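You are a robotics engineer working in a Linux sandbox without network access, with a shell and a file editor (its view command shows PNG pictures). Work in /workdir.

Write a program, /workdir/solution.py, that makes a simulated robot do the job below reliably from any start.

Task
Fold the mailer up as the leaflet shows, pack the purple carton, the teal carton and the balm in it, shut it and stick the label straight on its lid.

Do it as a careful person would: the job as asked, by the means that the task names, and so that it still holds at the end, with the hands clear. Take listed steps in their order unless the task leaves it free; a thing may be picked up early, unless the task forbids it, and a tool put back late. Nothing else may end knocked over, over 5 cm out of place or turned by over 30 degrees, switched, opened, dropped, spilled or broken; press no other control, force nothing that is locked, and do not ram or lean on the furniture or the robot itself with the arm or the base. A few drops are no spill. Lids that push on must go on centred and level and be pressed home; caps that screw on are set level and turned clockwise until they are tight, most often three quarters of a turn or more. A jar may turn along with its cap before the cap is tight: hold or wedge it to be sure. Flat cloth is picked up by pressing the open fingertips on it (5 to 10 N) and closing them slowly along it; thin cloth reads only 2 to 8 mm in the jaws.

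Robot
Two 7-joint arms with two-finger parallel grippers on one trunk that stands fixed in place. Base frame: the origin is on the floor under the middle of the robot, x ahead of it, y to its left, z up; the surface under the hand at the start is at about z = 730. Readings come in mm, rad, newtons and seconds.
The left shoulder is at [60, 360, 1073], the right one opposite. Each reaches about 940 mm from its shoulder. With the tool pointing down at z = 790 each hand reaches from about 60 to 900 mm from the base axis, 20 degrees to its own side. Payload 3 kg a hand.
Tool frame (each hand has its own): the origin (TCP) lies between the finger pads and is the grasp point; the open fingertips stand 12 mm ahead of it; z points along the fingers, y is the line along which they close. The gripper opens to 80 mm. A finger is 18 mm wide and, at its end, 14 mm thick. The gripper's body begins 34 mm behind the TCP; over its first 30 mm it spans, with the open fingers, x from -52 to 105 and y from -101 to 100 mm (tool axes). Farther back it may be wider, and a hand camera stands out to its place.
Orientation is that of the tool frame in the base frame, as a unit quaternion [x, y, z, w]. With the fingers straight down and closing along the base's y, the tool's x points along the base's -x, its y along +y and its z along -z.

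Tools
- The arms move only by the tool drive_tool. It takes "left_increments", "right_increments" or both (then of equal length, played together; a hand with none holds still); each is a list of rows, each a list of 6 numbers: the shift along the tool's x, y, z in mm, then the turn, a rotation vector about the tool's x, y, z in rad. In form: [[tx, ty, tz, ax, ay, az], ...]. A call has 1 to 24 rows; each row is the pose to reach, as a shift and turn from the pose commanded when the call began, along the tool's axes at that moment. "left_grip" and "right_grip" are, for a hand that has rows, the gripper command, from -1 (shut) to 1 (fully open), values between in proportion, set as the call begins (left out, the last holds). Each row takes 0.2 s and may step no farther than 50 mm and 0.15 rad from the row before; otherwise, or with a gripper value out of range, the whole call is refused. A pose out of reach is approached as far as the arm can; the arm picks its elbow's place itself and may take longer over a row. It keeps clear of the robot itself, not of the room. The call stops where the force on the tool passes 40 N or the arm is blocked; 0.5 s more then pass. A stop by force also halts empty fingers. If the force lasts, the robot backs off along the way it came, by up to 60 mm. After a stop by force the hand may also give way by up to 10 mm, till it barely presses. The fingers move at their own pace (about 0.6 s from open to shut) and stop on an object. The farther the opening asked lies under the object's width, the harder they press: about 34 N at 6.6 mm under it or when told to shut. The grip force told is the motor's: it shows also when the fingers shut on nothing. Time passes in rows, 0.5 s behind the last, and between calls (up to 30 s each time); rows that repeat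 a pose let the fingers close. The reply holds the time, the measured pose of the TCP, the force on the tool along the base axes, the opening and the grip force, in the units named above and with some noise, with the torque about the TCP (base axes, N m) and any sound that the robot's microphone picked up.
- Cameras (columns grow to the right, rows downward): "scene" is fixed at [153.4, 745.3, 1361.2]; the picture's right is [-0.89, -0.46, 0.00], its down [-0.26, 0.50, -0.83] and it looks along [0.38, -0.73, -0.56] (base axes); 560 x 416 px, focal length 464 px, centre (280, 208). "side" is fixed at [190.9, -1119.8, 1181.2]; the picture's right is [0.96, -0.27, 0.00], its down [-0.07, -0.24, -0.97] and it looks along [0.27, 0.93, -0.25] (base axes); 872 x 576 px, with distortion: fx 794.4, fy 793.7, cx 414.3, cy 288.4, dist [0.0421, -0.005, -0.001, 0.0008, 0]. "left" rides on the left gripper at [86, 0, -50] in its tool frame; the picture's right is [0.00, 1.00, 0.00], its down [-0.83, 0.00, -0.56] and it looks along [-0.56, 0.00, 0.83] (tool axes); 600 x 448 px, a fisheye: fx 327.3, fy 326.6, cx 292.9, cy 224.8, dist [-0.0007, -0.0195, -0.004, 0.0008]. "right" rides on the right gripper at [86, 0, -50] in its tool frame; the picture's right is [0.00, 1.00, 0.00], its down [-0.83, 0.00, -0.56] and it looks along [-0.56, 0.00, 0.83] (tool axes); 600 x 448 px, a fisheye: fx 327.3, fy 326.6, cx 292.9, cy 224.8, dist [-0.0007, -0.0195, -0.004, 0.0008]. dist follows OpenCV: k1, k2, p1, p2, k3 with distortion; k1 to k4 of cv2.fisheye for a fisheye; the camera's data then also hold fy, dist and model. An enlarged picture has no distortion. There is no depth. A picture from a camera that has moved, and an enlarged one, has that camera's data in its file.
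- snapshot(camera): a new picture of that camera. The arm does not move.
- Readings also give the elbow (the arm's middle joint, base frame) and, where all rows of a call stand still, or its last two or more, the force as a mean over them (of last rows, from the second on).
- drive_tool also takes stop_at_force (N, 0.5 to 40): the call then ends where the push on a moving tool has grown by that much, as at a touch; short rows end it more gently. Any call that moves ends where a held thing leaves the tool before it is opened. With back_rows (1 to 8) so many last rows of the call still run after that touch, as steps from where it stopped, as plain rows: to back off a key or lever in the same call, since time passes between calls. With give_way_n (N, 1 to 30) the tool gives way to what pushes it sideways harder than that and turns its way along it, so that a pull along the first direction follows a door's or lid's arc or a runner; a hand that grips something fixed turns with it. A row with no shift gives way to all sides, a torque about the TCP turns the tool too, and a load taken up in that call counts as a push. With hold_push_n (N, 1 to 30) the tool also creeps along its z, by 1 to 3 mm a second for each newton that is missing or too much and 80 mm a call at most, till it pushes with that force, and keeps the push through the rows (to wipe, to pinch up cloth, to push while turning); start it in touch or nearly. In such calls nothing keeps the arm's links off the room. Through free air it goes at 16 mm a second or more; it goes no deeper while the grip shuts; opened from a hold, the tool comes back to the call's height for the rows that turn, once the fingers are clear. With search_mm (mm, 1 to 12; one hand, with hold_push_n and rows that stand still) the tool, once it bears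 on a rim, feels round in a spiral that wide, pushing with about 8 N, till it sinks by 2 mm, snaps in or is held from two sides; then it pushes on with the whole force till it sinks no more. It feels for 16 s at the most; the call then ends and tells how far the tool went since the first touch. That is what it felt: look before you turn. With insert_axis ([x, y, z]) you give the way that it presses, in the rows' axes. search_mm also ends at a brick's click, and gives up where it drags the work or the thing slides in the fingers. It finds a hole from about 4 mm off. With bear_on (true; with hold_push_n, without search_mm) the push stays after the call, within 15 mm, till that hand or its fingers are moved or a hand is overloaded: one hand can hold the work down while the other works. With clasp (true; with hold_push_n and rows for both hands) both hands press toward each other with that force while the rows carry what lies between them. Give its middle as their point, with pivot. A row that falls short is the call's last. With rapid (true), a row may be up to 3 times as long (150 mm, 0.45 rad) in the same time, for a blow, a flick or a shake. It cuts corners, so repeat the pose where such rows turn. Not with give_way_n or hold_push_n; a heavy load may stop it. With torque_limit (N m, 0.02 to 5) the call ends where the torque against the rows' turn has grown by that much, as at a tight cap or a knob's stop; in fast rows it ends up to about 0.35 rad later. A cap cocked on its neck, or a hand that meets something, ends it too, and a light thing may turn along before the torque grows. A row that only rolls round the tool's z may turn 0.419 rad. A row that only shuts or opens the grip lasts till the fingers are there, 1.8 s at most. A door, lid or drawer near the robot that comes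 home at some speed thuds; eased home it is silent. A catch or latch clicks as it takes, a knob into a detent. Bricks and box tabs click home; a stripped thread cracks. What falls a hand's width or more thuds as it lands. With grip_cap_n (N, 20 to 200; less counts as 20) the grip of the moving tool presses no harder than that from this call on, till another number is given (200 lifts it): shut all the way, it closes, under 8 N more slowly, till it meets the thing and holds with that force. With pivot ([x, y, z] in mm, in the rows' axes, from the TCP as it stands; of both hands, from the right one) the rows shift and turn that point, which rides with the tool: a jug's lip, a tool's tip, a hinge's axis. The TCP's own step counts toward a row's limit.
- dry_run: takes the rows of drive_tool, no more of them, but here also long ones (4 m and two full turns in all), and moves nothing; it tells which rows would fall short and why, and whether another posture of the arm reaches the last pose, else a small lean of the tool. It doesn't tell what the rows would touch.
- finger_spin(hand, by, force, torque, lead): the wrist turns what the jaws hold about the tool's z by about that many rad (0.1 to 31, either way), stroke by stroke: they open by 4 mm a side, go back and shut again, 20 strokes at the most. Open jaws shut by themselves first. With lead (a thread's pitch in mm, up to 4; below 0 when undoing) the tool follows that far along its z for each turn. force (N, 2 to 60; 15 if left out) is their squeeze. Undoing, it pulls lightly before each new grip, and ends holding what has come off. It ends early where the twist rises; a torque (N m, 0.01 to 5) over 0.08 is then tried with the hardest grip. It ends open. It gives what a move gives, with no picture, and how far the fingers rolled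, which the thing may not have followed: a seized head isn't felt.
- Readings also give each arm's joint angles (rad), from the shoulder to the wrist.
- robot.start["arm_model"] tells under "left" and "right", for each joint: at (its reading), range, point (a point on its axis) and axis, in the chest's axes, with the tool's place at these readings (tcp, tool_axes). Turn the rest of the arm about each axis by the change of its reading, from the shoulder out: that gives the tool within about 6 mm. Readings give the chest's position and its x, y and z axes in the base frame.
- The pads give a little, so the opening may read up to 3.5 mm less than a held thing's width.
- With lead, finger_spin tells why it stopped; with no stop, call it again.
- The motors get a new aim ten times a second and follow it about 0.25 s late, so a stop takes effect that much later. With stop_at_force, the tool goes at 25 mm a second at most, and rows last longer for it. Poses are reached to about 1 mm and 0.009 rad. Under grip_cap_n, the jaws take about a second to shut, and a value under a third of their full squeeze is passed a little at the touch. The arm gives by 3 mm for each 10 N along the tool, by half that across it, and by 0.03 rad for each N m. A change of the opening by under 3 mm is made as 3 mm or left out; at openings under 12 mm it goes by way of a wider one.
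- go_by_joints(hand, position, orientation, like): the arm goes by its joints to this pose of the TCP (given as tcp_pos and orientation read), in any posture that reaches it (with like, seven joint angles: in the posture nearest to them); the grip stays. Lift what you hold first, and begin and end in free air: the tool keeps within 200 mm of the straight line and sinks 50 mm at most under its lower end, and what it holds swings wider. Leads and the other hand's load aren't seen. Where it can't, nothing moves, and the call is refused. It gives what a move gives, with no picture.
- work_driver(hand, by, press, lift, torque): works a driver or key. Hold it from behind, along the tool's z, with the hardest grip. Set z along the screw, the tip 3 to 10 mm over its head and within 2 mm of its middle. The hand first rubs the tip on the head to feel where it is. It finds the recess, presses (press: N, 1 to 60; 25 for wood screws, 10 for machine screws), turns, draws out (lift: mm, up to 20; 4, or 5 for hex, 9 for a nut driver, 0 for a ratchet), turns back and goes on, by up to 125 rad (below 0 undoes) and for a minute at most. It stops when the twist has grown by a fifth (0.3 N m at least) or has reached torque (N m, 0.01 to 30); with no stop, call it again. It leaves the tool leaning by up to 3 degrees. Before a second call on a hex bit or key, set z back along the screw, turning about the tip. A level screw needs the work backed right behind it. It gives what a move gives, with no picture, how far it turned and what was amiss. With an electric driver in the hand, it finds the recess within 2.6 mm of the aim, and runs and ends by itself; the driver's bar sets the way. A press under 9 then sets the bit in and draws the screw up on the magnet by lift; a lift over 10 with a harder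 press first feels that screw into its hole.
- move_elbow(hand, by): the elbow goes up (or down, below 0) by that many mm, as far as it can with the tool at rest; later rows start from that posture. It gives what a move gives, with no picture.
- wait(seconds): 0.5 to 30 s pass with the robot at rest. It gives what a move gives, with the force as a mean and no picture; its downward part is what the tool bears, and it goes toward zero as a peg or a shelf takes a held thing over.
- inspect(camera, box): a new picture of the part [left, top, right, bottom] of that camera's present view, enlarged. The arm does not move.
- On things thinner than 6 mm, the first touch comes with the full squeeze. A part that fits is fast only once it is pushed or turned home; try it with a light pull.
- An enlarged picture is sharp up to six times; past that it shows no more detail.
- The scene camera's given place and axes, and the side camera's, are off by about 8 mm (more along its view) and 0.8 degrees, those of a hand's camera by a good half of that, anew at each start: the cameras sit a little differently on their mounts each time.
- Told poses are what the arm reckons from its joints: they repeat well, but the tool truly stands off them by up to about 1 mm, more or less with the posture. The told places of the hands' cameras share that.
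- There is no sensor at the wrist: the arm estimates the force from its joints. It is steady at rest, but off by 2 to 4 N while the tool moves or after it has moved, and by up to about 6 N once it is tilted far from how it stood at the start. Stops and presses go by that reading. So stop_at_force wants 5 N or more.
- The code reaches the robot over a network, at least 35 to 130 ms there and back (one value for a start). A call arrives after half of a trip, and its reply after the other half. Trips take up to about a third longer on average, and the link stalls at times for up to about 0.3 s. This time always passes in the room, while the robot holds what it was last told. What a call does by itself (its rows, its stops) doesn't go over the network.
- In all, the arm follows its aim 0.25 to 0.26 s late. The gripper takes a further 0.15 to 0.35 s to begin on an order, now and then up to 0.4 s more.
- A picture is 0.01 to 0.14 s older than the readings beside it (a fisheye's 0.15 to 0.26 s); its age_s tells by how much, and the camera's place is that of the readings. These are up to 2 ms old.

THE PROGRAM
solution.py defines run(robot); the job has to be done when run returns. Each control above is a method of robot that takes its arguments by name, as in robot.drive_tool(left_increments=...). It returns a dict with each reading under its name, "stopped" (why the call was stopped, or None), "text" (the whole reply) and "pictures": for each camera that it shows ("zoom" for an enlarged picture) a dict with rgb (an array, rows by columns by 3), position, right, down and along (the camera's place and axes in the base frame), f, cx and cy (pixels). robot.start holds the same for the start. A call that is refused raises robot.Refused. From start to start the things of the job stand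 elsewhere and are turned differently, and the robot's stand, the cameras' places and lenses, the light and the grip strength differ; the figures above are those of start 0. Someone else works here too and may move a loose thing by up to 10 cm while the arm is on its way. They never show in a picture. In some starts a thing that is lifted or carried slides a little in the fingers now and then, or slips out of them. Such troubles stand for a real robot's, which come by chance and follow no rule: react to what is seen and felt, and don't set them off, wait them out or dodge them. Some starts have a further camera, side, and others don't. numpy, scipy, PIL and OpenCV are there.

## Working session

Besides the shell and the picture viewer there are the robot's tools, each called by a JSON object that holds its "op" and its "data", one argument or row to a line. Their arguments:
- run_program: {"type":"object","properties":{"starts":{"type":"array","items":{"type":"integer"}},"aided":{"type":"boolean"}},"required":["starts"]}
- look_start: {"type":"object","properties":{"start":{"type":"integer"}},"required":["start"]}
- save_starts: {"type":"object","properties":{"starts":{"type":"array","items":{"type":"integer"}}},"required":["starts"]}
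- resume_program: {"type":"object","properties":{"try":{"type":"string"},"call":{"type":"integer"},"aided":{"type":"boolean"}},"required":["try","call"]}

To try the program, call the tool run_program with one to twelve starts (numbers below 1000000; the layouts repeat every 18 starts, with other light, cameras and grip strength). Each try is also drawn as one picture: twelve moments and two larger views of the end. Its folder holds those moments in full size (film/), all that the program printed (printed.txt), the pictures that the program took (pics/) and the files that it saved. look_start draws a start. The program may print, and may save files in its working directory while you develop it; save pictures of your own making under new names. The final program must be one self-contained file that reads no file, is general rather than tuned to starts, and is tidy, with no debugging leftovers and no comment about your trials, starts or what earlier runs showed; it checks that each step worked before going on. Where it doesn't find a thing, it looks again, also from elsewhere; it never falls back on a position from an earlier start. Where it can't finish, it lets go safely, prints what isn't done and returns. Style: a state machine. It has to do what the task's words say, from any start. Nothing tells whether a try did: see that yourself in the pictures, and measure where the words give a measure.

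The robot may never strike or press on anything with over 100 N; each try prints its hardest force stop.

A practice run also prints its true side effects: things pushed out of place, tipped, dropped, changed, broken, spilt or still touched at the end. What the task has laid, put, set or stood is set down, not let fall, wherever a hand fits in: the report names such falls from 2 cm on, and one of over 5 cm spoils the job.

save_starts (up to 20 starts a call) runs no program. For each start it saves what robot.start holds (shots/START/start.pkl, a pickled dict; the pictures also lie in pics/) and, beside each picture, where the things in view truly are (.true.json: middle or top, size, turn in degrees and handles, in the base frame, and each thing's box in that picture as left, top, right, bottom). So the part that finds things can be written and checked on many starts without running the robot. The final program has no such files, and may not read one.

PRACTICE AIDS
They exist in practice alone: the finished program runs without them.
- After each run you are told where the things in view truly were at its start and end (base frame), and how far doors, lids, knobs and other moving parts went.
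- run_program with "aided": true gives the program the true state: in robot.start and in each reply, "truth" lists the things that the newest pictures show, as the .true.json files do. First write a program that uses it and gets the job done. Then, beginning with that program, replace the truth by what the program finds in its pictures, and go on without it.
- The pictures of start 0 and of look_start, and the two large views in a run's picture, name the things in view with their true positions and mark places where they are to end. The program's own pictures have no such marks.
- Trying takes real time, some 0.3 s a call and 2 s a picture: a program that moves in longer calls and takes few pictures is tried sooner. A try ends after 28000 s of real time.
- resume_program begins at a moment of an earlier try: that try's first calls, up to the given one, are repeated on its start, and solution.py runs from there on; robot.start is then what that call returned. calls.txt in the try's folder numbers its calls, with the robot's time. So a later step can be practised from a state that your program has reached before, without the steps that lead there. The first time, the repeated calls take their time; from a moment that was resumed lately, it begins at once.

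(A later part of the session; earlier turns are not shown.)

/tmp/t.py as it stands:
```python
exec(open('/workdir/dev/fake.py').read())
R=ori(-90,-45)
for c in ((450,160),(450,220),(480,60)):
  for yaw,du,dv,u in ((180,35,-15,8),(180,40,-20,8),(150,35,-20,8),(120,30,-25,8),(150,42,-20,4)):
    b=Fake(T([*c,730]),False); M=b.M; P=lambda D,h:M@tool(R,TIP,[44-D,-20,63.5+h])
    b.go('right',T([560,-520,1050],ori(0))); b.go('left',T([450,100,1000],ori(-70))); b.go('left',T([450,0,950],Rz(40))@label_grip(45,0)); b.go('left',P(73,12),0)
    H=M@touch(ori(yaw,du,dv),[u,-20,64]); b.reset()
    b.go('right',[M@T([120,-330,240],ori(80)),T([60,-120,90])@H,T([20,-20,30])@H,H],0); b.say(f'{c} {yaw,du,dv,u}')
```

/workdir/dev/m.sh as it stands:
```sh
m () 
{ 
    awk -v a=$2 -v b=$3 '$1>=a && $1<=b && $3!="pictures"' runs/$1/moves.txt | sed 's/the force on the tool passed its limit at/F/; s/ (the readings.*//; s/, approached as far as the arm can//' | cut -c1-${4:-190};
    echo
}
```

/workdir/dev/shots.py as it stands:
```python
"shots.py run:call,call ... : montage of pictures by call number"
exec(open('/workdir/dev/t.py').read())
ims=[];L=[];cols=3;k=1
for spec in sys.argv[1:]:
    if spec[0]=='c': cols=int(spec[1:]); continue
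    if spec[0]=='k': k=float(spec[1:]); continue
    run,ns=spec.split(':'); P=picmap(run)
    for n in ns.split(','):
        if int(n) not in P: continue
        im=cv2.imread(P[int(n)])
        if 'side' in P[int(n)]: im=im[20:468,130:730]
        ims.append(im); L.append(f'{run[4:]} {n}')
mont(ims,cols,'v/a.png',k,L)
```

```bash
cd /workdir && cat runs/083_start*/log.txt | cut -c1-150; python dev/shots.py 083_start4:17,29,31,$(tail -1 runs/083_start4/calls.txt | awk '{print $1-1}') 083_start11:17,29,31,$(tail -1 runs/083_start11/calls.txt | awk '{print $1-1}') c4 k.78
```

```text
[0 0s/0] survey
   edge 246.0 label [354.0 -220.0 18.8] blank [454.4 212.6 -7.6] [455.0, 212.0, 732.0] -8.0 [-0.7 1.5 6.3 -0.1 0.6 0.6] [3.3 -2.2 -5.1 0.5 -0.3 -0.3]
[16 14s/19] free_blank
   towel 17 [509.0, 485.0, 753.0]
   way [454.4 212.6 -7.6] (array([508.4, 439.3]), array([390.0, 125.0, -7.6]))
   ! 24 free_blank 209 stopped in row 7 (right hand): the force on the tool passed its limit at 40 N (the readings are from after the stop); the comma
   ! 27 free_blank 209 stopped in row 3 (right hand): the force on the tool passed its limit at 56 N (the readings are from after the stop); the comma
   ! 29 free_blank 209 stopped in row 4 (right hand): the force on the tool passed its limit at 49 N (the readings are from after the stop); the comma
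   shot 31
free_blank: the arm was stopped: stopped in row 4 (right hand): the force on the tool passed its limit at 49 N (the readings are from after the stop);
   see 40 [456.9 216.6 -7.8] s0.86 d0.3 err[-1.1 -0.4 0.2]
[40 46s/99] free_blank
   towel 41 [511.0, 487.0, 754.0]
   way [456.9 216.6 -7.8] (array([507.0, 441.7]), array([395.0, 120.0, -7.8]))
   ! 48 free_blank 209 stopped in row 8 (right hand): the force on the tool passed its limit at 64 N (the readings are from after the stop); the comma
   ! 50 free_blank 209 stopped in row 4 (right hand): the force on the tool passed its limit at 40 N (the readings are from after the stop); the comma
   shot 52
free_blank: the arm was stopped: stopped in row 4 (right hand): the force on the tool passed its limit at 40 N (the readings are from after the stop);
   see 62 [457.2 218.4 -7.3] s0.87 d0.3 err[-0.8 0.4 -0.3]
[62 71s/159] free_blank
   towel 63 [510.0, 487.0, 753.0]
   way [457.2 218.4 -7.3] (array([507.5, 442.3]), array([390.0, 125.0, -7.3]))
   ! 70 free_blank 209 stopped in row 7 (right hand): the force on the tool passed its limit at 40 N (the readings are from after the stop); the comma
   ! 72 free_blank 209 stopped in row 5 (right hand): the force on the tool passed its limit at 40 N (the readings are from after the stop); the comma
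   shot 74
free_blank: the arm was stopped: stopped in row 5 (right hand): the force on the tool passed its limit at 40 N (the readings are from after the stop);
   see 82 [458.1 220.5 -6.8] s0.87 d0.3 err[-0.9 -0.5 0.2]
[82 93s/213] free_blank
   towel 83 [510.0, 488.0, 753.0]
   way [458.1 220.5 -6.8] (array([501.7, 445.0]), array([390.0, 125.0, -6.8]))
   ! 90 free_blank 209 stopped in row 6 (right hand): the force on the tool passed its limit at 40 N (the readings are from after the stop); the comma
   ! 93 free_blank 209 stopped in row 4 (right hand): the force on the tool passed its limit at 75 N (the readings are from after the stop); the comma
   ! 95 free_blank 209 stopped in row 6 (right hand): the force on the tool passed its limit at 60 N (the readings are from after the stop); the comma
   shot 97
free_blank: the arm was stopped: stopped in row 6 (right hand): the force on the tool passed its limit at 60 N (the readings are from after the stop);
   see 107 [459.3 222.7 -7.7] s0.87 d0.3 err[-1.7 -0.3 0.3]
[107 125s/299] free_blank
   towel 108 [512.0, 490.0, 753.0]
   way [459.3 222.7 -7.7] (array([504.6, 445.6]), array([390.0, 125.0, -7.7]))
   ! 115 free_blank 209 stopped in row 9 (right hand): the force on the tool passed its limit at 55 N (the readings are from after the stop); the comm
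   ! 117 free_blank 209 stopped in row 7 (right hand): the force on the tool passed its limit at 48 N (the readings are from after the stop); the comm
   shot 119
free_blank: the arm was stopped: stopped in row 7 (right hand): the force on the tool passed its limit at 48 N (the readings are from after the stop);
   see 128 [461.5 229.2 -8.6] s0.87 d0.3 err[-1.5 0.2 0.4]
[128 149s/356] free_blank
   towel 129 [513.0, 491.0, 754.0]
   way [461.5 229.2 -8.6] (array([503.5, 449.4]), array([400.0, 120.0, -8.6]))
   ! 136 free_blank 209 stopped in row 10 (right hand): the force on the tool passed its limit at 64 N (the readings are from after the stop); the com
   see 145 [458.0 224.6 -10.4] s0.97 d0.3 err[-1.0 -0.4 -0.4]
   towel 146 [513.0, 491.0, 754.0]
   way (array([516.3, 450.8]), array([420.0, 130.0, -10.4]))
[146 174s/444] slide_to_edge
   see 159 [368.6 142.6 -0.4] s0.89 d0.3 err[-1.4 0.6 -0.4]
   see 172 [359.4 137.0 -0.7] s0.89 d0.3 err[-0.6 0.0 0.3]
   towel [] [[453.0, 438.0, 745.0]]
END [174 206s/521]
[0 0s/0] survey
   edge 247.1 label [395.3 -142.2 -22.2] blank [451.6 217.9 107.9] [452.0, 220.0, 732.0] 108.0 [-1.5 -0.7 2.6 0.2 0.3 0.3] [2.7 0.4 -2.3 0.1 0.4 0.5]
[16 14s/18] free_blank
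   towel 17 [511.0, 536.0, 754.0]
   way [451.6 217.9 107.9] (array([503.0, 481.2]), array([430.0, 105.0, 107.9]))
   ! 24 free_blank 209 stopped in row 2 (right hand): the force on the tool passed its limit at 40 N (the readings are from after the stop); the comma
   see 34 [450.1 199.9 108.3] s0.96 d0.3 err[-0.9 -2.1 0.3]
   towel 35 [511.0, 532.0, 753.0]
   way (array([502.5, 462.1]), array([425.0, 105.0, 108.3]))
[35 40s/108] slide_to_edge
   see 47 [439.3 144.2 80.6] s0.91 d0.3 err[-0.7 -1.8 0.6]
   see 62 [427.1 150.9 55.2] s0.82 d0.3 err[-0.9 -1.1 0.2]
   see 75 [409.9 169.4 29.0] s0.86 d0.3 err[-0.1 -1.6 0.0]
   see 89 [362.5 176.5 8.2] s0.84 d0.3 err[-0.5 -1.5 0.2]
   see 103 [355.2 179.9 2.6] s0.86 d0.3 err[-0.8 -1.1 -0.4]
   towel [] [[608.0, 435.0, 747.0]]
END [105 131s/341]
```

```bash
cd /workdir && . dev/m.sh; m 083_start11 18 29; python dev/shots.py 083_start11:30,39,144,171 083_start4:35,46,74,102 c4 k.78
```

```text
18 22 free_blank 206  L[-31 131 103] F[-1 -1 1] w36.0 R[-17 -79 92] F[-1 0 -1] w79.9
22 24 free_blank 207  L[-32 130 15] F[-1 -2 2] w36.0 R[-18 -79 15] F[0 1 0] w79.9
23 26 free_blank 208  L[-31 130 5] F[-1 1 2] w35.6 R[-17 -78 2] F[-4 -6 19] w79.9
24 28 free_blank 209  L[-12 167 6] F[-1 -1 4] w36.0 stopped in row 7 (right hand): F 40 N
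25 30 free_blank 209  R[-17 -77 3] F[-2 -1 19] w79.9
26 31 free_blank 209  L[-6 175 6] F[-5 -7 11] w35.6
27 32 free_blank 209  L[-3 180 6] F[0 1 4] w35.6 stopped in row 3 (right hand): F 56 N
28 33 free_blank 209  R[-17 -76 2] F[0 1 17] w79.9
29 35 free_blank 209  L[0 185 7] F[1 0 4] w35.6 stopped in row 4 (right hand): F 49 N
```

View /workdir/v/a.png

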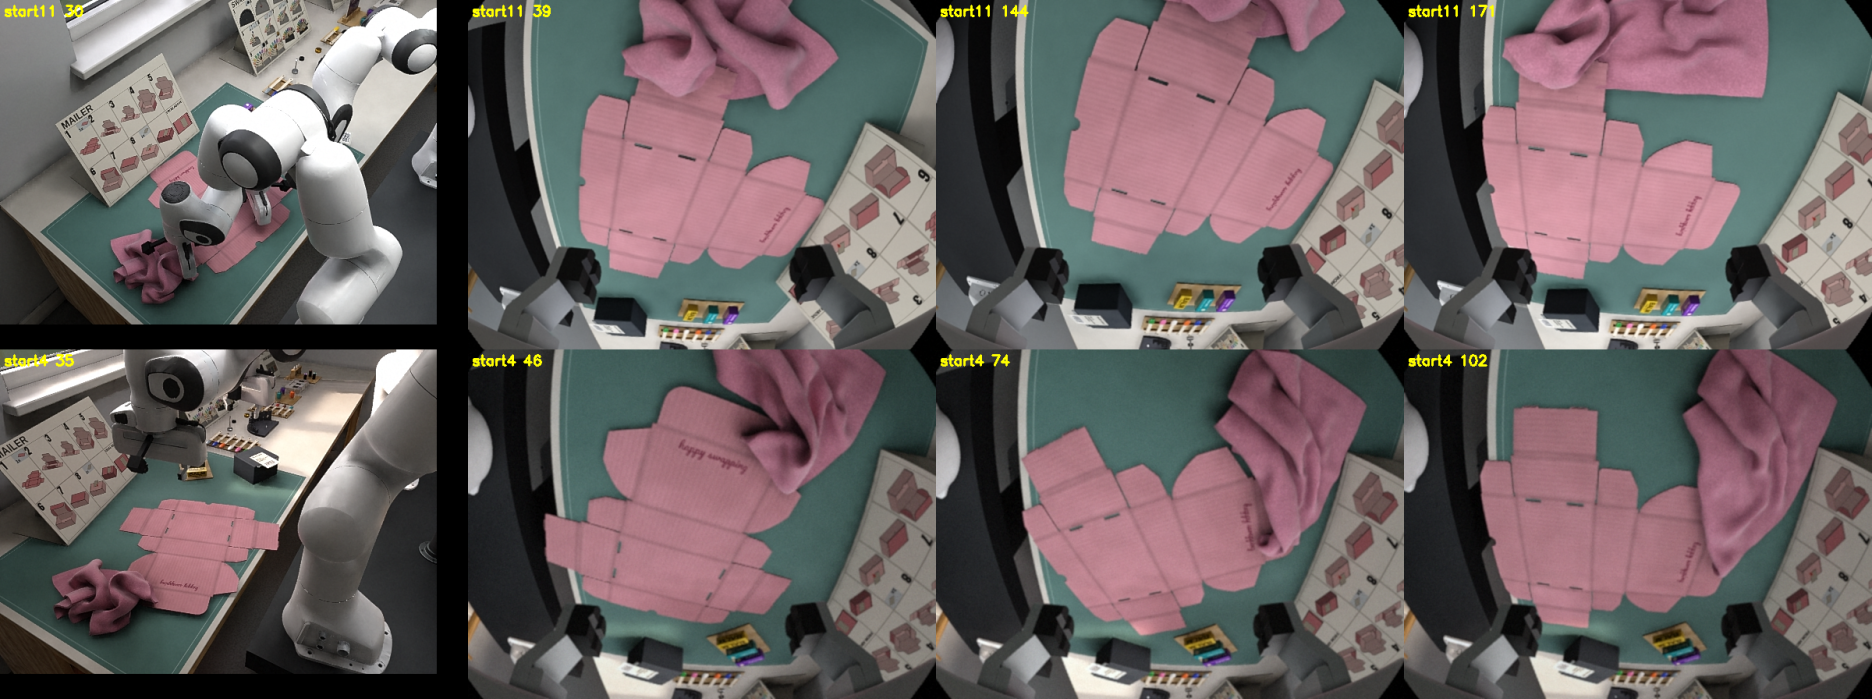

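```bash
cd /workdir && wc -l src/*.py && cat src/g_job.py
```

```text
  131 src/a_geometry.py
   83 src/b_card.py
  419 src/c_vision.py
  105 src/d_room.py
  151 src/e_arms.py
   71 src/f_poses.py
  735 src/g_job.py
 1695 total

# ------------------------------------------------------------------------------------ the job

TRIES = 6


class Job:
    """The state machine. Each state does one step, checks it and names the state that follows."""

    def __init__(self, robot):
        self.robot, self.arms = robot, Arms(robot)
        self.mounts = {s: np.zeros(6) for s in HAND}
        self.mailer = self.room = None
        self.goods, self.in_hand = make_goods(), None
        self.unsure = []  # lists of angles that creases may have had since they were last seen
        self.views = []

    def run(self, state=("survey",)):
        visits, troubled = Counter(), False
        while state:
            visits[state] += 1
            if visits[state] > TRIES:
                self.give_up(state)
                return
            try:
                if troubled:
                    self.recover(visits[state])
                state, troubled = self.step(state), False
            except Trouble as trouble:
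                troubled = True
                print(f"{state[0]}: {trouble}")

    def step(self, state):
        return getattr(self, state[0])(*state[1:])

    def release(self):
        """Opens the fingers, unless they carry something, and takes the hands up from the work."""
        arms = self.arms
        for s in sorted(HAND, key=lambda s: -arms.pose(s)[2, 3]):
            if arms.pose(s)[2, 3] < TABLE + 195:
                arms.grip(s, max(30, arms.width(s) + 8))
                clear = drawn_back(arms.aim[s], 50)
                path = [clear, up(clear, max(0, TABLE + 200 - clear[2, 3]))]
                try:
                    arms.go(s, path, step=25)
                except Trouble:
                    arms.call("move_elbow", hand=HAND[s], by=300)
                    arms.swing(s, self.aside(s))

    def recover(self, attempt):
        """Lets go and looks at the mailer anew; each attempt begins in another posture."""
        self.release()
        self.arms.usual_roll = ROLLS[(attempt - 1) // 2 % len(ROLLS)]
        if self.room:
            self.observe()
        self.arms.usual_roll = ROLLS[0]

    def give_up(self, state):
        try:
            if RIGHT in self.arms.carrying:
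                self.put_back()
            self.release()
        except Trouble as trouble:
            print(f"The hands could not be drawn back: {trouble}")
        print(f"Not done: {state[0].replace('_', ' ')}, and the steps after it.")

    @staticmethod
    def require(condition, trouble):
        if not condition:
            raise Trouble(trouble)

    # ------------------------------------------------------------------------------ looking

    def pictures(self, sides=(LEFT, RIGHT)):
        self.arms.rest()
        hands = {s: (self.arms.pose(s), self.arms.width(s)) for s in HAND}
        return [View(self.robot.snapshot(camera=HAND[s])["pictures"][HAND[s]], s, hands, self.mounts) for s in sides]

    def lookout(self, s, yaw=80, side=200, height=260):
        x, y = moved(self.mailer.pose, [40, 0, 0])[:2]
        return put(downward(-yaw * s), TIP, [np.clip(x, 450, 600), y + s * side, TABLE + height])

    @staticmethod
    def aside(s):
        return frame([480, 560 * s, TABLE + 320], downward(-50 * s))

    def withdraw(self, **where):
        """Takes both hands up and apart, to where they look at the mailer from its sides."""
        arms, paths = self.arms, {}
        for s in sorted(HAND, key=lambda s: -arms.aim[s][2, 3]):
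            goal = self.lookout(s, **where)
            if arms.twisted(s, 1.2):
                arms.go(s, arms.over(s, goal)[0])
                arms.swing(s, goal)
            path = arms.over(s, goal)[:-1]
            paths[s] = path[1:] if arms.aim[s][2, 3] > TABLE + 190 else path
        arms.move(paths, 80)
        for s in HAND:
            if arms.twisted(s, 0.22):
                arms.swing(s, arms.aim[s])

    def stand_by(self, s):
        """Takes a hand out of the other's way."""
        if apart(self.arms.aim[s], self.aside(s))[0] > 20:
            self.arms.go(s, self.arms.over(s, self.aside(s)))

    def slack(self, mailer):
        """How far each crease may be from its last known angle."""
        def lifted(name):
            return any(abs(mailer.angles[crease]) > 4 for crease in lineage(name))

        slack = {name: 6.0 if lifted(name) else 0.7 for name in mailer.angles}
        slack.update({name: 10.0 for choice in self.unsure for name in choice[0]})
        return slack

    def locate(self, views):
        """The best fit of the mailer to some views; where it is not as expected, it is searched for."""
        def refined(guess):
            guess = best_folds(views, guess, self.unsure)
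            return Fit(views, guess, self.slack(guess))

        fit = refined(self.mailer)
        if fit.share < 0.8:
            fit = max(fit, refined(search_mailer(views, self.mailer)), key=lambda f: f.share)
        return fit

    def observe(self):
        """Finds the mailer and its folds anew, from further viewpoints if need be."""
        self.views = []
        for where in ({}, {"yaw": 40, "side": 170, "height": 330}, {"yaw": 110, "side": 240, "height": 240}):
            self.withdraw(**where)
            self.views = self.views[-2:] + self.pictures()
            fit = self.locate(self.views)
            if fit.share > 0.65 and fit.doubt < 1.5:
                self.mailer, self.unsure = fit.mailer, []
                return
        raise Trouble("the mailer is not found")

    def confirm(self):
        """A last look before the hands touch the mailer: it must still lie where it was seen."""
        arms, known = self.arms, self.mailer.place

        def unmoved(mailer):
            return np.hypot(*(mailer.place - known)[:2]) < 4 and abs(mailer.place[2] - known[2]) < 2.5

        fit = Fit(self.pictures(), self.mailer, self.slack(self.mailer), reaches=(8, 5, 3, 2))
        if sum(fit.expected.values()) < 25 or fit.share > 0.45 and unmoved(fit.mailer):
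            return
        poses, widths = dict(arms.aim), dict(arms.aimed_width)
        self.observe()
        self.require(unmoved(self.mailer), "the mailer has been moved")
        arms.both(lambda s: arms.over(s, poses[s]), widths)

    def hover(self, poses, width=None, **options):
        """Brings hands from above to poses near the mailer, and makes sure that it is still there."""
        self.arms.move({s: self.arms.over(s, pose) for s, pose in poses.items()}, width, **options)
        self.confirm()

    def pinch(self, s):
        self.arms.grip(s, 0)
        self.require(self.arms.width(s) < 14, "the fingers do not close on the board")

    def angle(self, *crease):
        return self.mailer.angles[crease if len(crease) > 1 else crease[0]]

    def expect(self, angles, *choices):
        self.mailer = self.mailer.copy(angles=angles)
        self.unsure += choices

    # ------------------------------------------------------------------------------- states

    def survey(self):
        """Finds the blank, the table's edge and the label, and calibrates the hand cameras."""
        arms, views = self.arms, []
        for x, y, yaw, lean, z in ((400, 185, 0, 14, 360), (520, 200, 80, 0, 290)):
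            arms.both(lambda s: frame([x, 90 + s * y, TABLE + z], downward(-yaw * s, lean)), 80)
            views += self.pictures()
        for s in HAND:
            self.mounts[s][:] = 0
        self.mailer = Fit(views, find_blank(views), calibrate=True).mailer
        x, y = moved(self.mailer.pose, [40, 0, 0])[:2]
        for dx, dy, yaw, z in ((-50, 150, 50, 180), (70, 210, 0, 290)):
            arms.both(lambda s: frame([max(440, x + dx), min(y, 220) + s * dy, TABLE + z], downward(-yaw * s)))
            views += self.pictures()
        fit = Fit(views, self.mailer, calibrate=True, reaches=(10, 7, 5, 3, 3, 2, 2))
        self.require(fit.share > 0.6, "the blank is not found")
        edge = find_table_edge(views)
        self.require(edge, "the table's edge is not found")
        label = find_label(views, Plan(edge, 900, -500, 700, 4))
        self.require(label is not None, "the label is not found")
        self.mailer, self.room = fit.mailer, Room(edge, label)
        self.room.update(views, self.mailer)
        return ("free_blank",)

    def free_blank(self):
        """Where a cloth lies on the blank, one hand bars its way while the other draws the blank from under it."""
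        arms, way_out = self.arms, self.room.way_out(self.mailer)
        if way_out:
            contact, goal = way_out
            shift = goal - self.mailer.place
            way = shift / max(1, np.linalg.norm(shift))
            yaw = np.clip(math.degrees(math.atan2(way[0], -way[1])), -40, 40)
            bar = put(downward(yaw - 90), TIP, [*contact, TABLE + CARD])
            start, end = (frame(inward * way) @ bar for inward in (115, 40))
            pull = put(downward(yaw + 90), TIP, moved(self.mailer.pose, [25, 0, CARD]) + 90 * way)
            self.hover({LEFT: up(start, 100), RIGHT: up(pull, 90)}, {LEFT: 36, RIGHT: 80})
            arms.move({LEFT: up(start, 12), RIGHT: up(pull, 12)})
            arms.move({LEFT: up(start, 1), RIGHT: up(pull, -9)}, step=3)
            arms.go(LEFT, up(end, 1), step=8)
            arms.move({LEFT: end, RIGHT: frame(shift) @ up(pull, -9)}, step=6)
            self.mailer = self.mailer.copy(goal)
            arms.both(lambda s: up(arms.aim[s], 90), step=15)
            self.observe()
            self.room.lain[:] = False
            self.room.update(self.views, self.mailer)
        return ("slide_to_edge",)

    def slide_to_edge(self):
        """Slides the blank square to the robot, with its front wall over the table's edge."""
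        edge = self.room.edge
        for _ in range(10):
            goal = self.room.best_place("front", x_range=(edge + 80, edge + 110))
            x, y, yaw = self.mailer.place
            overhang = edge - moved(self.mailer.pose, [-LID_HINGE, -42, 0])[0]
            if abs(wrap(yaw)) < 4 and 9 < overhang < 50 and abs(x - goal[0]) < 25 and abs(y - goal[1]) < 20:
                return ("fold_front",)
            self.drag(self.room.route(self.mailer.place, goal)[1:6])
            self.observe()
            self.room.update(self.views, self.mailer)
        raise Trouble("the blank does not follow the fingers")

    def drag(self, places):
        arms, start = self.arms, self.mailer.place
        across = spin((0, 0, 1), -start[2] - wrap(places[-1][2] - start[2]) / 2)

        def hand(s, place, z):
            return on_table(*place) @ frame([30, 0, 0], across) @ put(downward(-90 * s), TIP, [0, s * 130, z])

        self.hover({s: hand(s, start, 90) for s in HAND}, 40)
        arms.both(lambda s: hand(s, start, 10))
        arms.both(lambda s: hand(s, start, -1), step=3)
        arms.both(lambda s: [hand(s, place, -1) for place in places], step=8, turn=0.03)
        self.mailer = self.mailer.copy(places[-1])
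        arms.both(lambda s: hand(s, places[-1], 60))

    def fold_front(self):
        """One hand holds the blank down; a finger of the other lifts the front wall and overbends it."""
        if self.angle("front") > 76:
            return ("make_room", "lid", "fold_wings")
        if self.angle("front") < 12 and moved(self.mailer.pose, [-LID_HINGE, -42, 0])[0] > self.room.edge - 6:
            return ("slide_to_edge",)
        arms, box, gap, start = self.arms, self.mailer.pose, 56, max(0, self.angle("front") - 5)
        hold = box @ put(downward(-90, -2, 22), [9, 0, 12], [92, 55, 4])

        def lift(a, bite=0.0):
            depth, radius = (7, 62.5 - bite) if a <= 78 else (0, np.interp(a, [78, 110], [55.5, 46]))
            place = [-HALF_DEPTH - radius * cos(a) - 1.5 * sin(a), -42, 1.5 + radius * sin(a) - 1.5 * cos(a)]
            return box @ put(downward(90, -12, -15), [0, gap / 2, 12 - depth], place)

        self.hover({LEFT: up(hold, 80), RIGHT: up(lift(start, -8), 80)}, {LEFT: 80, RIGHT: gap})
        arms.move({LEFT: up(hold, 8), RIGHT: up(lift(start, -8), 20)})
        arms.press(LEFT, hold, 8)
        self.expect({"front": 85}, sweep_of("front", 0, 100))
        arms.go(RIGHT, [lift(start, bite) for bite in (-8, 0, 3)], step=8)
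        angles = [a for a in (5, 10, 15, 20, 30, 40, 50, 60, 70, 78, 90, 100, 110, 120, 130, 152) if a > start]
        arms.go(RIGHT, [lift(a, np.interp(a, [15, 45], [3, 0])) for a in angles], step=8)
        arms.wait(6)
        arms.go(RIGHT, [lift(a) for a in (137, 122, 107, 92)] + [lift(70, -6)], step=14)
        arms.both(lambda s: up(arms.aim[s], 90))
        self.observe()
        self.require(self.angle("front") > 76, "the front wall does not stand")
        return ("make_room", "lid", "fold_wings")

    def make_room(self, part, *then):
        """Slides the mailer by its front wall to where the next part of the job has room."""
        arms = self.arms
        for _ in range(3):
            start, goal = self.mailer.place, self.room.best_place(part)
            if np.abs(start[:2] - goal[:2]).max() < 9 and abs(wrap(start[2] - goal[2])) < 3:
                break
            pinch = front_pinch(RIGHT, -32, self.angle("front"), z=40)
            watch = self.lookout(LEFT, side=220 + max(0, goal[1] - start[1]))
            self.hover({LEFT: watch, RIGHT: up(self.mailer.pose @ pinch, 70)}, {RIGHT: 44}, grip_cap_n=200)
            arms.go(RIGHT, self.mailer.pose @ pinch, step=15)
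            self.pinch(RIGHT)
            arms.go(RIGHT, on_table(*goal) @ pinch, step=10, turn=0.04)
            self.mailer = self.mailer.copy(goal)
            arms.let_go(RIGHT)
            self.observe()
            self.room.update(self.views, self.mailer)
        return then

    def fold_wings(self):
        """Both hands squeeze the lid's wings up by their edges, then push them over."""
        arms, box, u, length, gap = self.arms, self.mailer.pose, 198, 54, 60

        def least():
            return min(self.angle("wing", s) for s in HAND)

        def edge(s, a, bite):
            place = [u, s * (WING_HINGE + (length - bite) * cos(a) + 1.5 * sin(a)), (length - bite) * sin(a) + 0.5]
            return box @ put(downward(0, 0, s * 4), [0, s * gap / 2, 12], place)

        def push(s, a, radius, lower=12.0):
            place = [u, s * (WING_HINGE + radius * cos(a) + 1.5 * sin(a)), max(1, 1.5 + radius * sin(a) - 1.5 * cos(a) - lower)]
            return box @ put(downward(-90 * s, 0, s * max(0, a - 90) * 0.2), [-9, 0, 12], place)

        if least() > 80:
            return ("fold_back",)
        if least() < 6:
            self.hover({s: up(edge(s, 0, -6), 60) for s in HAND}, gap)
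            arms.both(lambda s: up(edge(s, 0, -6), 6))
            self.expect({("wing", s): 10 for s in HAND}, *(sweep_of(("wing", s), 0, 30) for s in HAND))
            arms.both(lambda s: [edge(s, 0, -6), edge(s, 0, 6.5)], step=4)
< truncated lines 324-449 >
...d = box @ front_pinch(helper, helper * 66, 89, 8, 38)
            start = finger(min(30, self.angle("outer", s) - 6), 0, 64, 0, 0, 1)
            self.hover({helper: up(hold, 70), s: up(start, 80)}, {helper: 44, s: 0}, grip_cap_n=200)
            arms.move({helper: hold, s: start}, step=15)
            self.pinch(helper)
            arms.go(helper, up(hold, -2))
            self.expect(side_shapes(s)[-1] | {"back": 88, "front": 88, ("ear", s, FRONT): 90, ("ear", s, BACK): 90}, side_shapes(s))
            arms.go(s, [finger(*p, 1) for p in ((39, 0, 50, 0, 0), (55, 2, 50, 0, 4), (70, 6, 51, 0, 8), (85, 12, 52, 0, 12))], step=8)
            arms.go(s, [finger(87, fold, 52, 64, 15, 1) for fold in (30, 45, 60)], 64, step=6)
            if back < 83:
                arms.let_go(helper, rise=75)
                arms.go(helper, up(wing(back), 70), 40)
                arms.go(helper, wing(back), step=15)
                self.pinch(helper)
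                arms.go(helper, wing(91), step=8)
            arms.go(s, [finger(outer, fold, 39, 64, 15, 0) for outer, fold in ((87, 78), (87, 92), (88, 105))], step=5)
            for fold, distance, gap, lean in ((120, 40, 50, 12), (135, 41, 41, 9), (150, 41, 33, 6), (165, 40, 23, 2)):
                arms.go(s, [finger(89, fold, distance, gap, lean, 0)] * 2, gap, step=6)
                if fold == 135 and back >= 83:
                    self.step_aside(helper)
            self.seat(s, held=back < 83)
            self.observe()
            self.require(self.locked(s), "a side wall is not locked")
        return ("roll_side", LEFT) if s == RIGHT else ("make_room", "shutting", "pick", 0)

    def locked(self, s):
        return self.angle("outer", s) > 82 and self.angle("top", s) + self.angle("inner", s) > 160

    def step_aside(self, s, width=30):
        self.arms.grip(s, width)
        clear, axes = drawn_back(self.arms.aim[s], 42), self.mailer.pose[:3, :3]
        self.arms.go(s, [frame(axes @ shift) @ clear for shift in ((0, 0, 0), (0, s * 60, 15), (0, s * 170, 110))])

    def seat(self, s, held):
        """Squeezes a rolled wall flat and pushes it down till its tabs click into their slots."""
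        arms, box = self.arms, self.mailer.pose

        def wall(z, rock=0):
            return box @ put(downward(0, rock), TIP, [0, s * 94.7, z])

        arms.go(s, [wall(z) for z in (24, 24, 25, 26)], 0)
        for _ in range(5):
            if arms.width(s) < 10.5:
                break
            arms.go(s, [wall(26, rock) for rock in (4, -4, 0)], turn=0.05)
        arms.go(s, [wall(24)] * 2, grip_cap_n=20)
        for _ in range(3):
            rocking = [arms.aim[s] @ about((0, 1, 0), TIP, a) for a in (0, 0, 0, 0, 0, 0, 2, 4, 2, 0, -2, -4, -2, 0)]
            arms.go(s, rocking, hold_push_n=26)
            arms.aim[s] = up(arms.pose(s), -arms.force(s)[2] / STIFFNESS)
            if "click" in arms.last["text"]:
                break
        arms.go(s, wall(18), step=5, grip_cap_n=200)
        if held:
            self.step_aside(-s)
        arms.grip(s, 26)
        arms.go(s, wall(100))

    def find_good(self, good):
        """Looks for one of the goods beside the mailer, from further viewpoints if need be."""
        plan, views = Plan(self.room.edge, 950, -480, 350, 3), []
        y = self.mailer.place[1] - 310
        for x, yaw in ((640, 0), (680, 120), (560, -50), (480, 30)):
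            self.arms.go(RIGHT, self.arms.over(RIGHT, frame([x, y, TABLE + 290], downward(yaw))), 80)
            views += self.pictures([RIGHT])
            if good.find(views, plan, self.mailer) or len(views) > 1 and good.find(views[-1:], plan, self.mailer):
                return
        raise Trouble(f"the {good.name} is not found")

    def packed(self, good):
        arms = self.arms
        arms.go(RIGHT, arms.over(RIGHT, self.mailer.pose @ put(downward(0), TIP, [10, 0, 195])), 80)
        return good.lies_in(self.pictures([RIGHT]), self.mailer)

    def grasp(self, good):
        return put(downward((good.place[2] + 60) % 180 - 60), TIP, [*good.place[:2], good.top - GRASP_DEPTH])

    def pick(self, number):
        """Takes one of the goods by its sides and lifts it, unless it lies in the box."""
        arms, good = self.arms, self.goods[number]
        self.stand_by(LEFT)
        if good.lifted and self.packed(good):
            return ("pick", number + 1) if number + 1 < len(self.goods) else ("crease_tuck",)
        self.find_good(good)
        for _ in range(3):
            x, y, yaw = good.place
            arms.go(RIGHT, arms.over(RIGHT, up(self.grasp(good), 100), TABLE + 170), 42, grip_cap_n=20)
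            around = Plan(x - 130, x + 130, y - 130, y + 130, 3)
            self.require(good.find(self.pictures([RIGHT]), around, self.mailer), f"the {good.name} is gone")
            if np.hypot(*(good.place[:2] - (x, y))) < 8:
                break
        grasp = self.grasp(good)
        arms.go(RIGHT, arms.over(RIGHT, up(grasp, 25), TABLE + 100))
        arms.go(RIGHT, grasp, step=10)
        arms.grip(RIGHT, 0)
        self.require(abs(arms.width(RIGHT) - good.size[1]) < 6, f"the {good.name} is not in the fingers")
        good.lifted, self.in_hand = True, good
        arms.carrying.add(RIGHT)
        return ("lay_in", number)

    def lay_in(self, number):
        """Carries the held thing round the open lid and sets it down in its berth."""
        arms, good = self.arms, self.goods[number]
        if RIGHT in arms.carrying and arms.width(RIGHT) > 15:
            berth, beside = (self.mailer.pose @ put(downward(0), TIP, place)
                             for place in ([3, good.berth, 23.5], [10, -165, 110]))
            arms.go(RIGHT, arms.over(RIGHT, beside, TABLE + 122) + [up(berth, 87)], step=30)
            self.confirm()
            arms.go(RIGHT, up(berth, 30), step=25)
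            arms.go(RIGHT, berth, step=10)
        arms.carrying.clear()
        arms.grip(RIGHT, 33)
        arms.go(RIGHT, up(arms.aim[RIGHT], 70))
        return ("pick", number)

    def put_back(self):
        arms, grasp = self.arms, self.grasp(self.in_hand)
        arms.go(RIGHT, arms.over(RIGHT, up(grasp, 20)))
        arms.go(RIGHT, grasp, step=10)
        arms.carrying.clear()

    def opening(self):
        return 180 - self.angle("back") - self.angle("lid")

    def hold_box(self, other, width):
        """The right hand pinches the right side wall while the left comes to a pose."""
        arms, hold = self.arms, self.mailer.pose @ put(downward(0, -20), TIP, [-38, -94.7, 40])
        self.hover({RIGHT: drawn_back(hold, 80), LEFT: other}, {RIGHT: 30, LEFT: width}, grip_cap_n=200)
        arms.go(RIGHT, hold, step=15)
        self.pinch(RIGHT)
        arms.go(RIGHT, up(hold, -2))

    def crease_tuck(self):
        """Lifts the lid by its tuck flap, pinches the flap and bends it over."""
        self.observe()
        if self.angle("tuck") > 50:
            return ("shut_lid",)
        arms, box, gap, v = self.arms, self.mailer.pose, 56, 40

        def far(point, lean):
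            return box @ lid_finger(point, v, gap / 2, lean)

        def ramp(opening, lean):
            return far(on_tuck(opening, 0, 56) - 15 * lid_way(90 + lean), lean)

        def pinch(opening, fold):
            return box @ lid_finger(on_tuck(opening, fold, 35, 0), v, 0, opening - fold - 90)

        self.hold_box(far((250, 170), 10), gap)
        arms.go(LEFT, far((250, 100), 25))
        self.expect({"tuck": 71, "lid": -73}, sweep_of("lid", -100, -40), sweep_of("tuck", 0, 90, 15))
        arms.go(LEFT, [far((248, 45), 28), ramp(183, 28), ramp(170, 30), ramp(160, 34), ramp(150, 38), pinch(131, 0)], step=12)
        self.pinch(LEFT)
        arms.go(LEFT, [pinch(*p) for p in ((138, 15), (146, 32), (154, 50), (162, 70))], step=12, turn=0.1)
        self.step_aside(RIGHT, 26)
        arms.go(LEFT, [pinch(*p) for p in ((168, 90), (173, 108), (176, 126))], step=12, turn=0.1)
        arms.wait(3)
        arms.go(LEFT, [pinch(168, 100), pinch(160, 75)], step=12)
        arms.grip(LEFT, 30)
        arms.go(LEFT, drawn_back(arms.aim[LEFT], 50))
        self.observe()
        self.require(self.angle("tuck") > 50, "the tuck flap is not creased")
        return ("shut_lid",)

    def shut_lid(self):
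        """Brings the lid over by its tuck flap, steers the flap behind the front wall and presses the lid home."""
        if self.opening() < 6:
            return ("take_label",)
        arms, box = self.arms, self.mailer.pose

        def behind(opening, fold, v=40.0):
            return box @ lid_finger(on_tuck(opening, fold, 44), v, -20 - FINGER)

        def hooked(opening, fold, v, gap=40):
            return box @ lid_finger(on_tuck(opening, fold, 31), v, -gap / 2)

        def astride(opening, fold, on_flap, on_top):
            flap, top = on_tuck(opening, fold, on_flap), on_lid(opening, on_top)
            slope = math.degrees(math.atan2(*(top - flap)[::-1]))
            return box @ lid_finger((flap + top) / 2, 32, 0, -slope), np.linalg.norm(top - flap)

        def pressing(opening, gap):
            return box @ lid_finger(on_lid(opening, 62), 32, gap / 2)

        opening, fold = self.opening(), self.angle("tuck")
        if opening > 104:
            start = min(opening + 4, 170)
            self.hold_box(up(behind(start, 55), 60), 40)
            arms.go(LEFT, behind(start, 55), step=15)
            path = ((168, 72), (165, 85), (160, 94), (153, 102), (145, 102), (130, 102), (115, 102), (103, 102))
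            arms.go(LEFT, [behind(*p) for p in path if p[0] < start] + [hooked(101, 102, 40), hooked(90, 102, 40)], step=10)
            self.step_aside(RIGHT, 26)
        else:
            start = hooked(opening + 2, fold - 10, 36)
            self.hover({LEFT: up(start, 50), RIGHT: self.lookout(RIGHT, side=280)}, {LEFT: 40})
            arms.go(LEFT, start, step=10)
        self.expect({"lid": 90, "back": 90, "tuck": 89}, sweep_of("lid", -90, 90), sweep_of("tuck", 60, 100))
        path = ((85, 101, 40), (78, 96, 37), (70, 90, 34), (62, 86, 32))
        arms.go(LEFT, [hooked(*p) for p in path if p[0] < opening] or arms.aim[LEFT], step=10)
        stop = box @ put(spin((1, 0, 0), 24) @ downward(180, 38), [-9, 0, 12], [64, -33, 40])
        beside = [frame(box[:3, :3] @ shift) @ stop for shift in ((25, -190, 90), (25, -60, 35), (13, 0, 2))]
        away = box @ frame([110, -270, 230], downward(130))
        arms.swing(RIGHT, away)
        arms.go(RIGHT, beside, 80)
        arms.go(RIGHT, stop, step=5)
        arms.go(LEFT, [hooked(min(60, opening), 96, 32, 44), hooked(min(55, opening), 104, 32, 44)], 44, step=10)
        for shape in ((50, 110, 34, 38), (40, 116, 34, 48), (33, 118, 34, 55), (26, 118, 32, 60), (19, 114, 29, 62)):
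            pose, gap = astride(*shape)
            arms.go(LEFT, pose, gap, step=5)
        arms.go(LEFT, pressing(17, gap + 14), gap + 14, step=5)
        arms.go(LEFT, [pressing(a, 80) for a in (17, 16, 14, 10, 5, 0, -2, -4)], 80, step=4)
        arms.wait(3)
        arms.go(LEFT, pressing(3, 80), step=2)
        arms.go(LEFT, up(arms.aim[LEFT], 120))
        arms.go(RIGHT, beside[::-1] + [away])
        self.observe()
        self.require(self.opening() < 6, "the lid does not stay shut")
        return ("take_label",)

    def take_label(self):
        """Pinches the label's free end and peels it off the feeder."""
        arms = self.arms
        self.stand_by(RIGHT)
        for _ in range(3):
            seen = self.room.label
            arms.go(LEFT, arms.over(LEFT, put(downward(seen[2] - 90), TIP, [seen[0] + 30, seen[1] + 30, TABLE + 210])), 40)
            found = find_label(self.pictures([LEFT]), Plan(seen[0] - 200, seen[0] + 200, seen[1] - 200, seen[1] + 200, 3))
            self.require(found is not None, "the label is not found")
            self.room.label = found
            if np.hypot(*(found - seen)[:2]) < 25:
                break
        grasp = on_table(*self.room.label, TABLE + LABEL_HEIGHT) @ put(downward(-90, -45), TIP, [-31, 0, 0])
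        arms.go(LEFT, [up(drawn_back(grasp, 40), 50), drawn_back(grasp, 40)])
        arms.go(LEFT, grasp, step=10)
        arms.grip(LEFT, 0, grip_cap_n=20)
        arms.carrying.add(LEFT)
        arms.go(LEFT, up(grasp, 70), step=5)
        return ("lay_label",)

    def lay_label(self):
        """Lays the label on the lid from its far end on, pins it and draws the fingers out from under it."""
        arms, box, (u, v) = self.arms, self.mailer.pose, LABEL_BERTH
        if LEFT not in arms.carrying:
            return ("press_label",)

        def laying(back, height):
            return box @ put(downward(-90, -45), TIP, [u + 45 - back, v + 1, LID_TOP - 0.5 + height])

        lean = downward(180, 38, -15)
        pin = box @ put(lean, lowest_corner(lean), [u + 23, v, LID_TOP])
        beside = [frame(box[:3, :3] @ shift) @ pin for shift in ((60, -120, 90), (20, -20, 30))]
        away = box @ put(downward(105), TIP, [120, -210, 215])
        arms.go(LEFT, arms.over(LEFT, laying(49, 120)))
        arms.go(RIGHT, arms.over(RIGHT, away))
        self.confirm()
        arms.go(LEFT, laying(49, 70))
        arms.go(LEFT, [laying(*p) for p in ((49, 58), (53, 53), (61, 44), (67, 33), (71, 22), (73, 12))], step=5)
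        arms.go(RIGHT, beside + [up(pin, 8)], 0)
        arms.go(RIGHT, up(pin, -4), step=3)
        arms.carrying.clear()
        arms.go(LEFT, [laying(73, 12), laying(70, 15), laying(67.5, 17.5)], 16)
        arms.go(LEFT, laying(100, 17.5), step=3)
        arms.go(LEFT, [laying(115, 50), laying(100, 150)], step=20)
        arms.go(RIGHT, [up(pin, 12)] + beside[::-1] + [away])
        self.observe()
        return ("press_label",)

    def stuck_label(self):
        """Where the label lies on the lid, in the mailer's frame."""
        guess = [*moved(self.mailer.pose, [*LABEL_BERTH, 0])[:2], self.mailer.place[2]]
        place, contrast = fit_rectangle(self.views, guess, LABEL, TABLE + LID_TOP, 20, np.arange(-20, 20.5))
        self.label_contrast = contrast
        self.require(contrast > 0.1, "the label is not on the lid")
        return place

    def press_label(self):
        """Presses the label down all along its length."""
        arms, label = self.arms, on_table(*self.stuck_label())
        spots = [label @ put(downward(180), TIP, [along, 0, LID_TOP - 0.5]) for along in (36, 18, 0, -18, -37)]
        arms.go(RIGHT, arms.over(RIGHT, up(spots[0], 40)), 18)
        for spot in spots:
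            arms.go(RIGHT, [up(spot, 20), up(spot, 8)], step=20)
            arms.go(RIGHT, [up(spot, -4)] * 2, step=4)
            arms.go(RIGHT, up(spot, 20))
        return ("check",)

    def check(self):
        """A last look at the lid and the label."""
        self.observe()
        self.require(self.opening() < 6, "the lid has come open")
        self.require(abs(wrap(self.stuck_label()[2] - self.mailer.place[2])) < 5, "the label is askew")
        return None


def run(robot):
    Job(robot).run()
```

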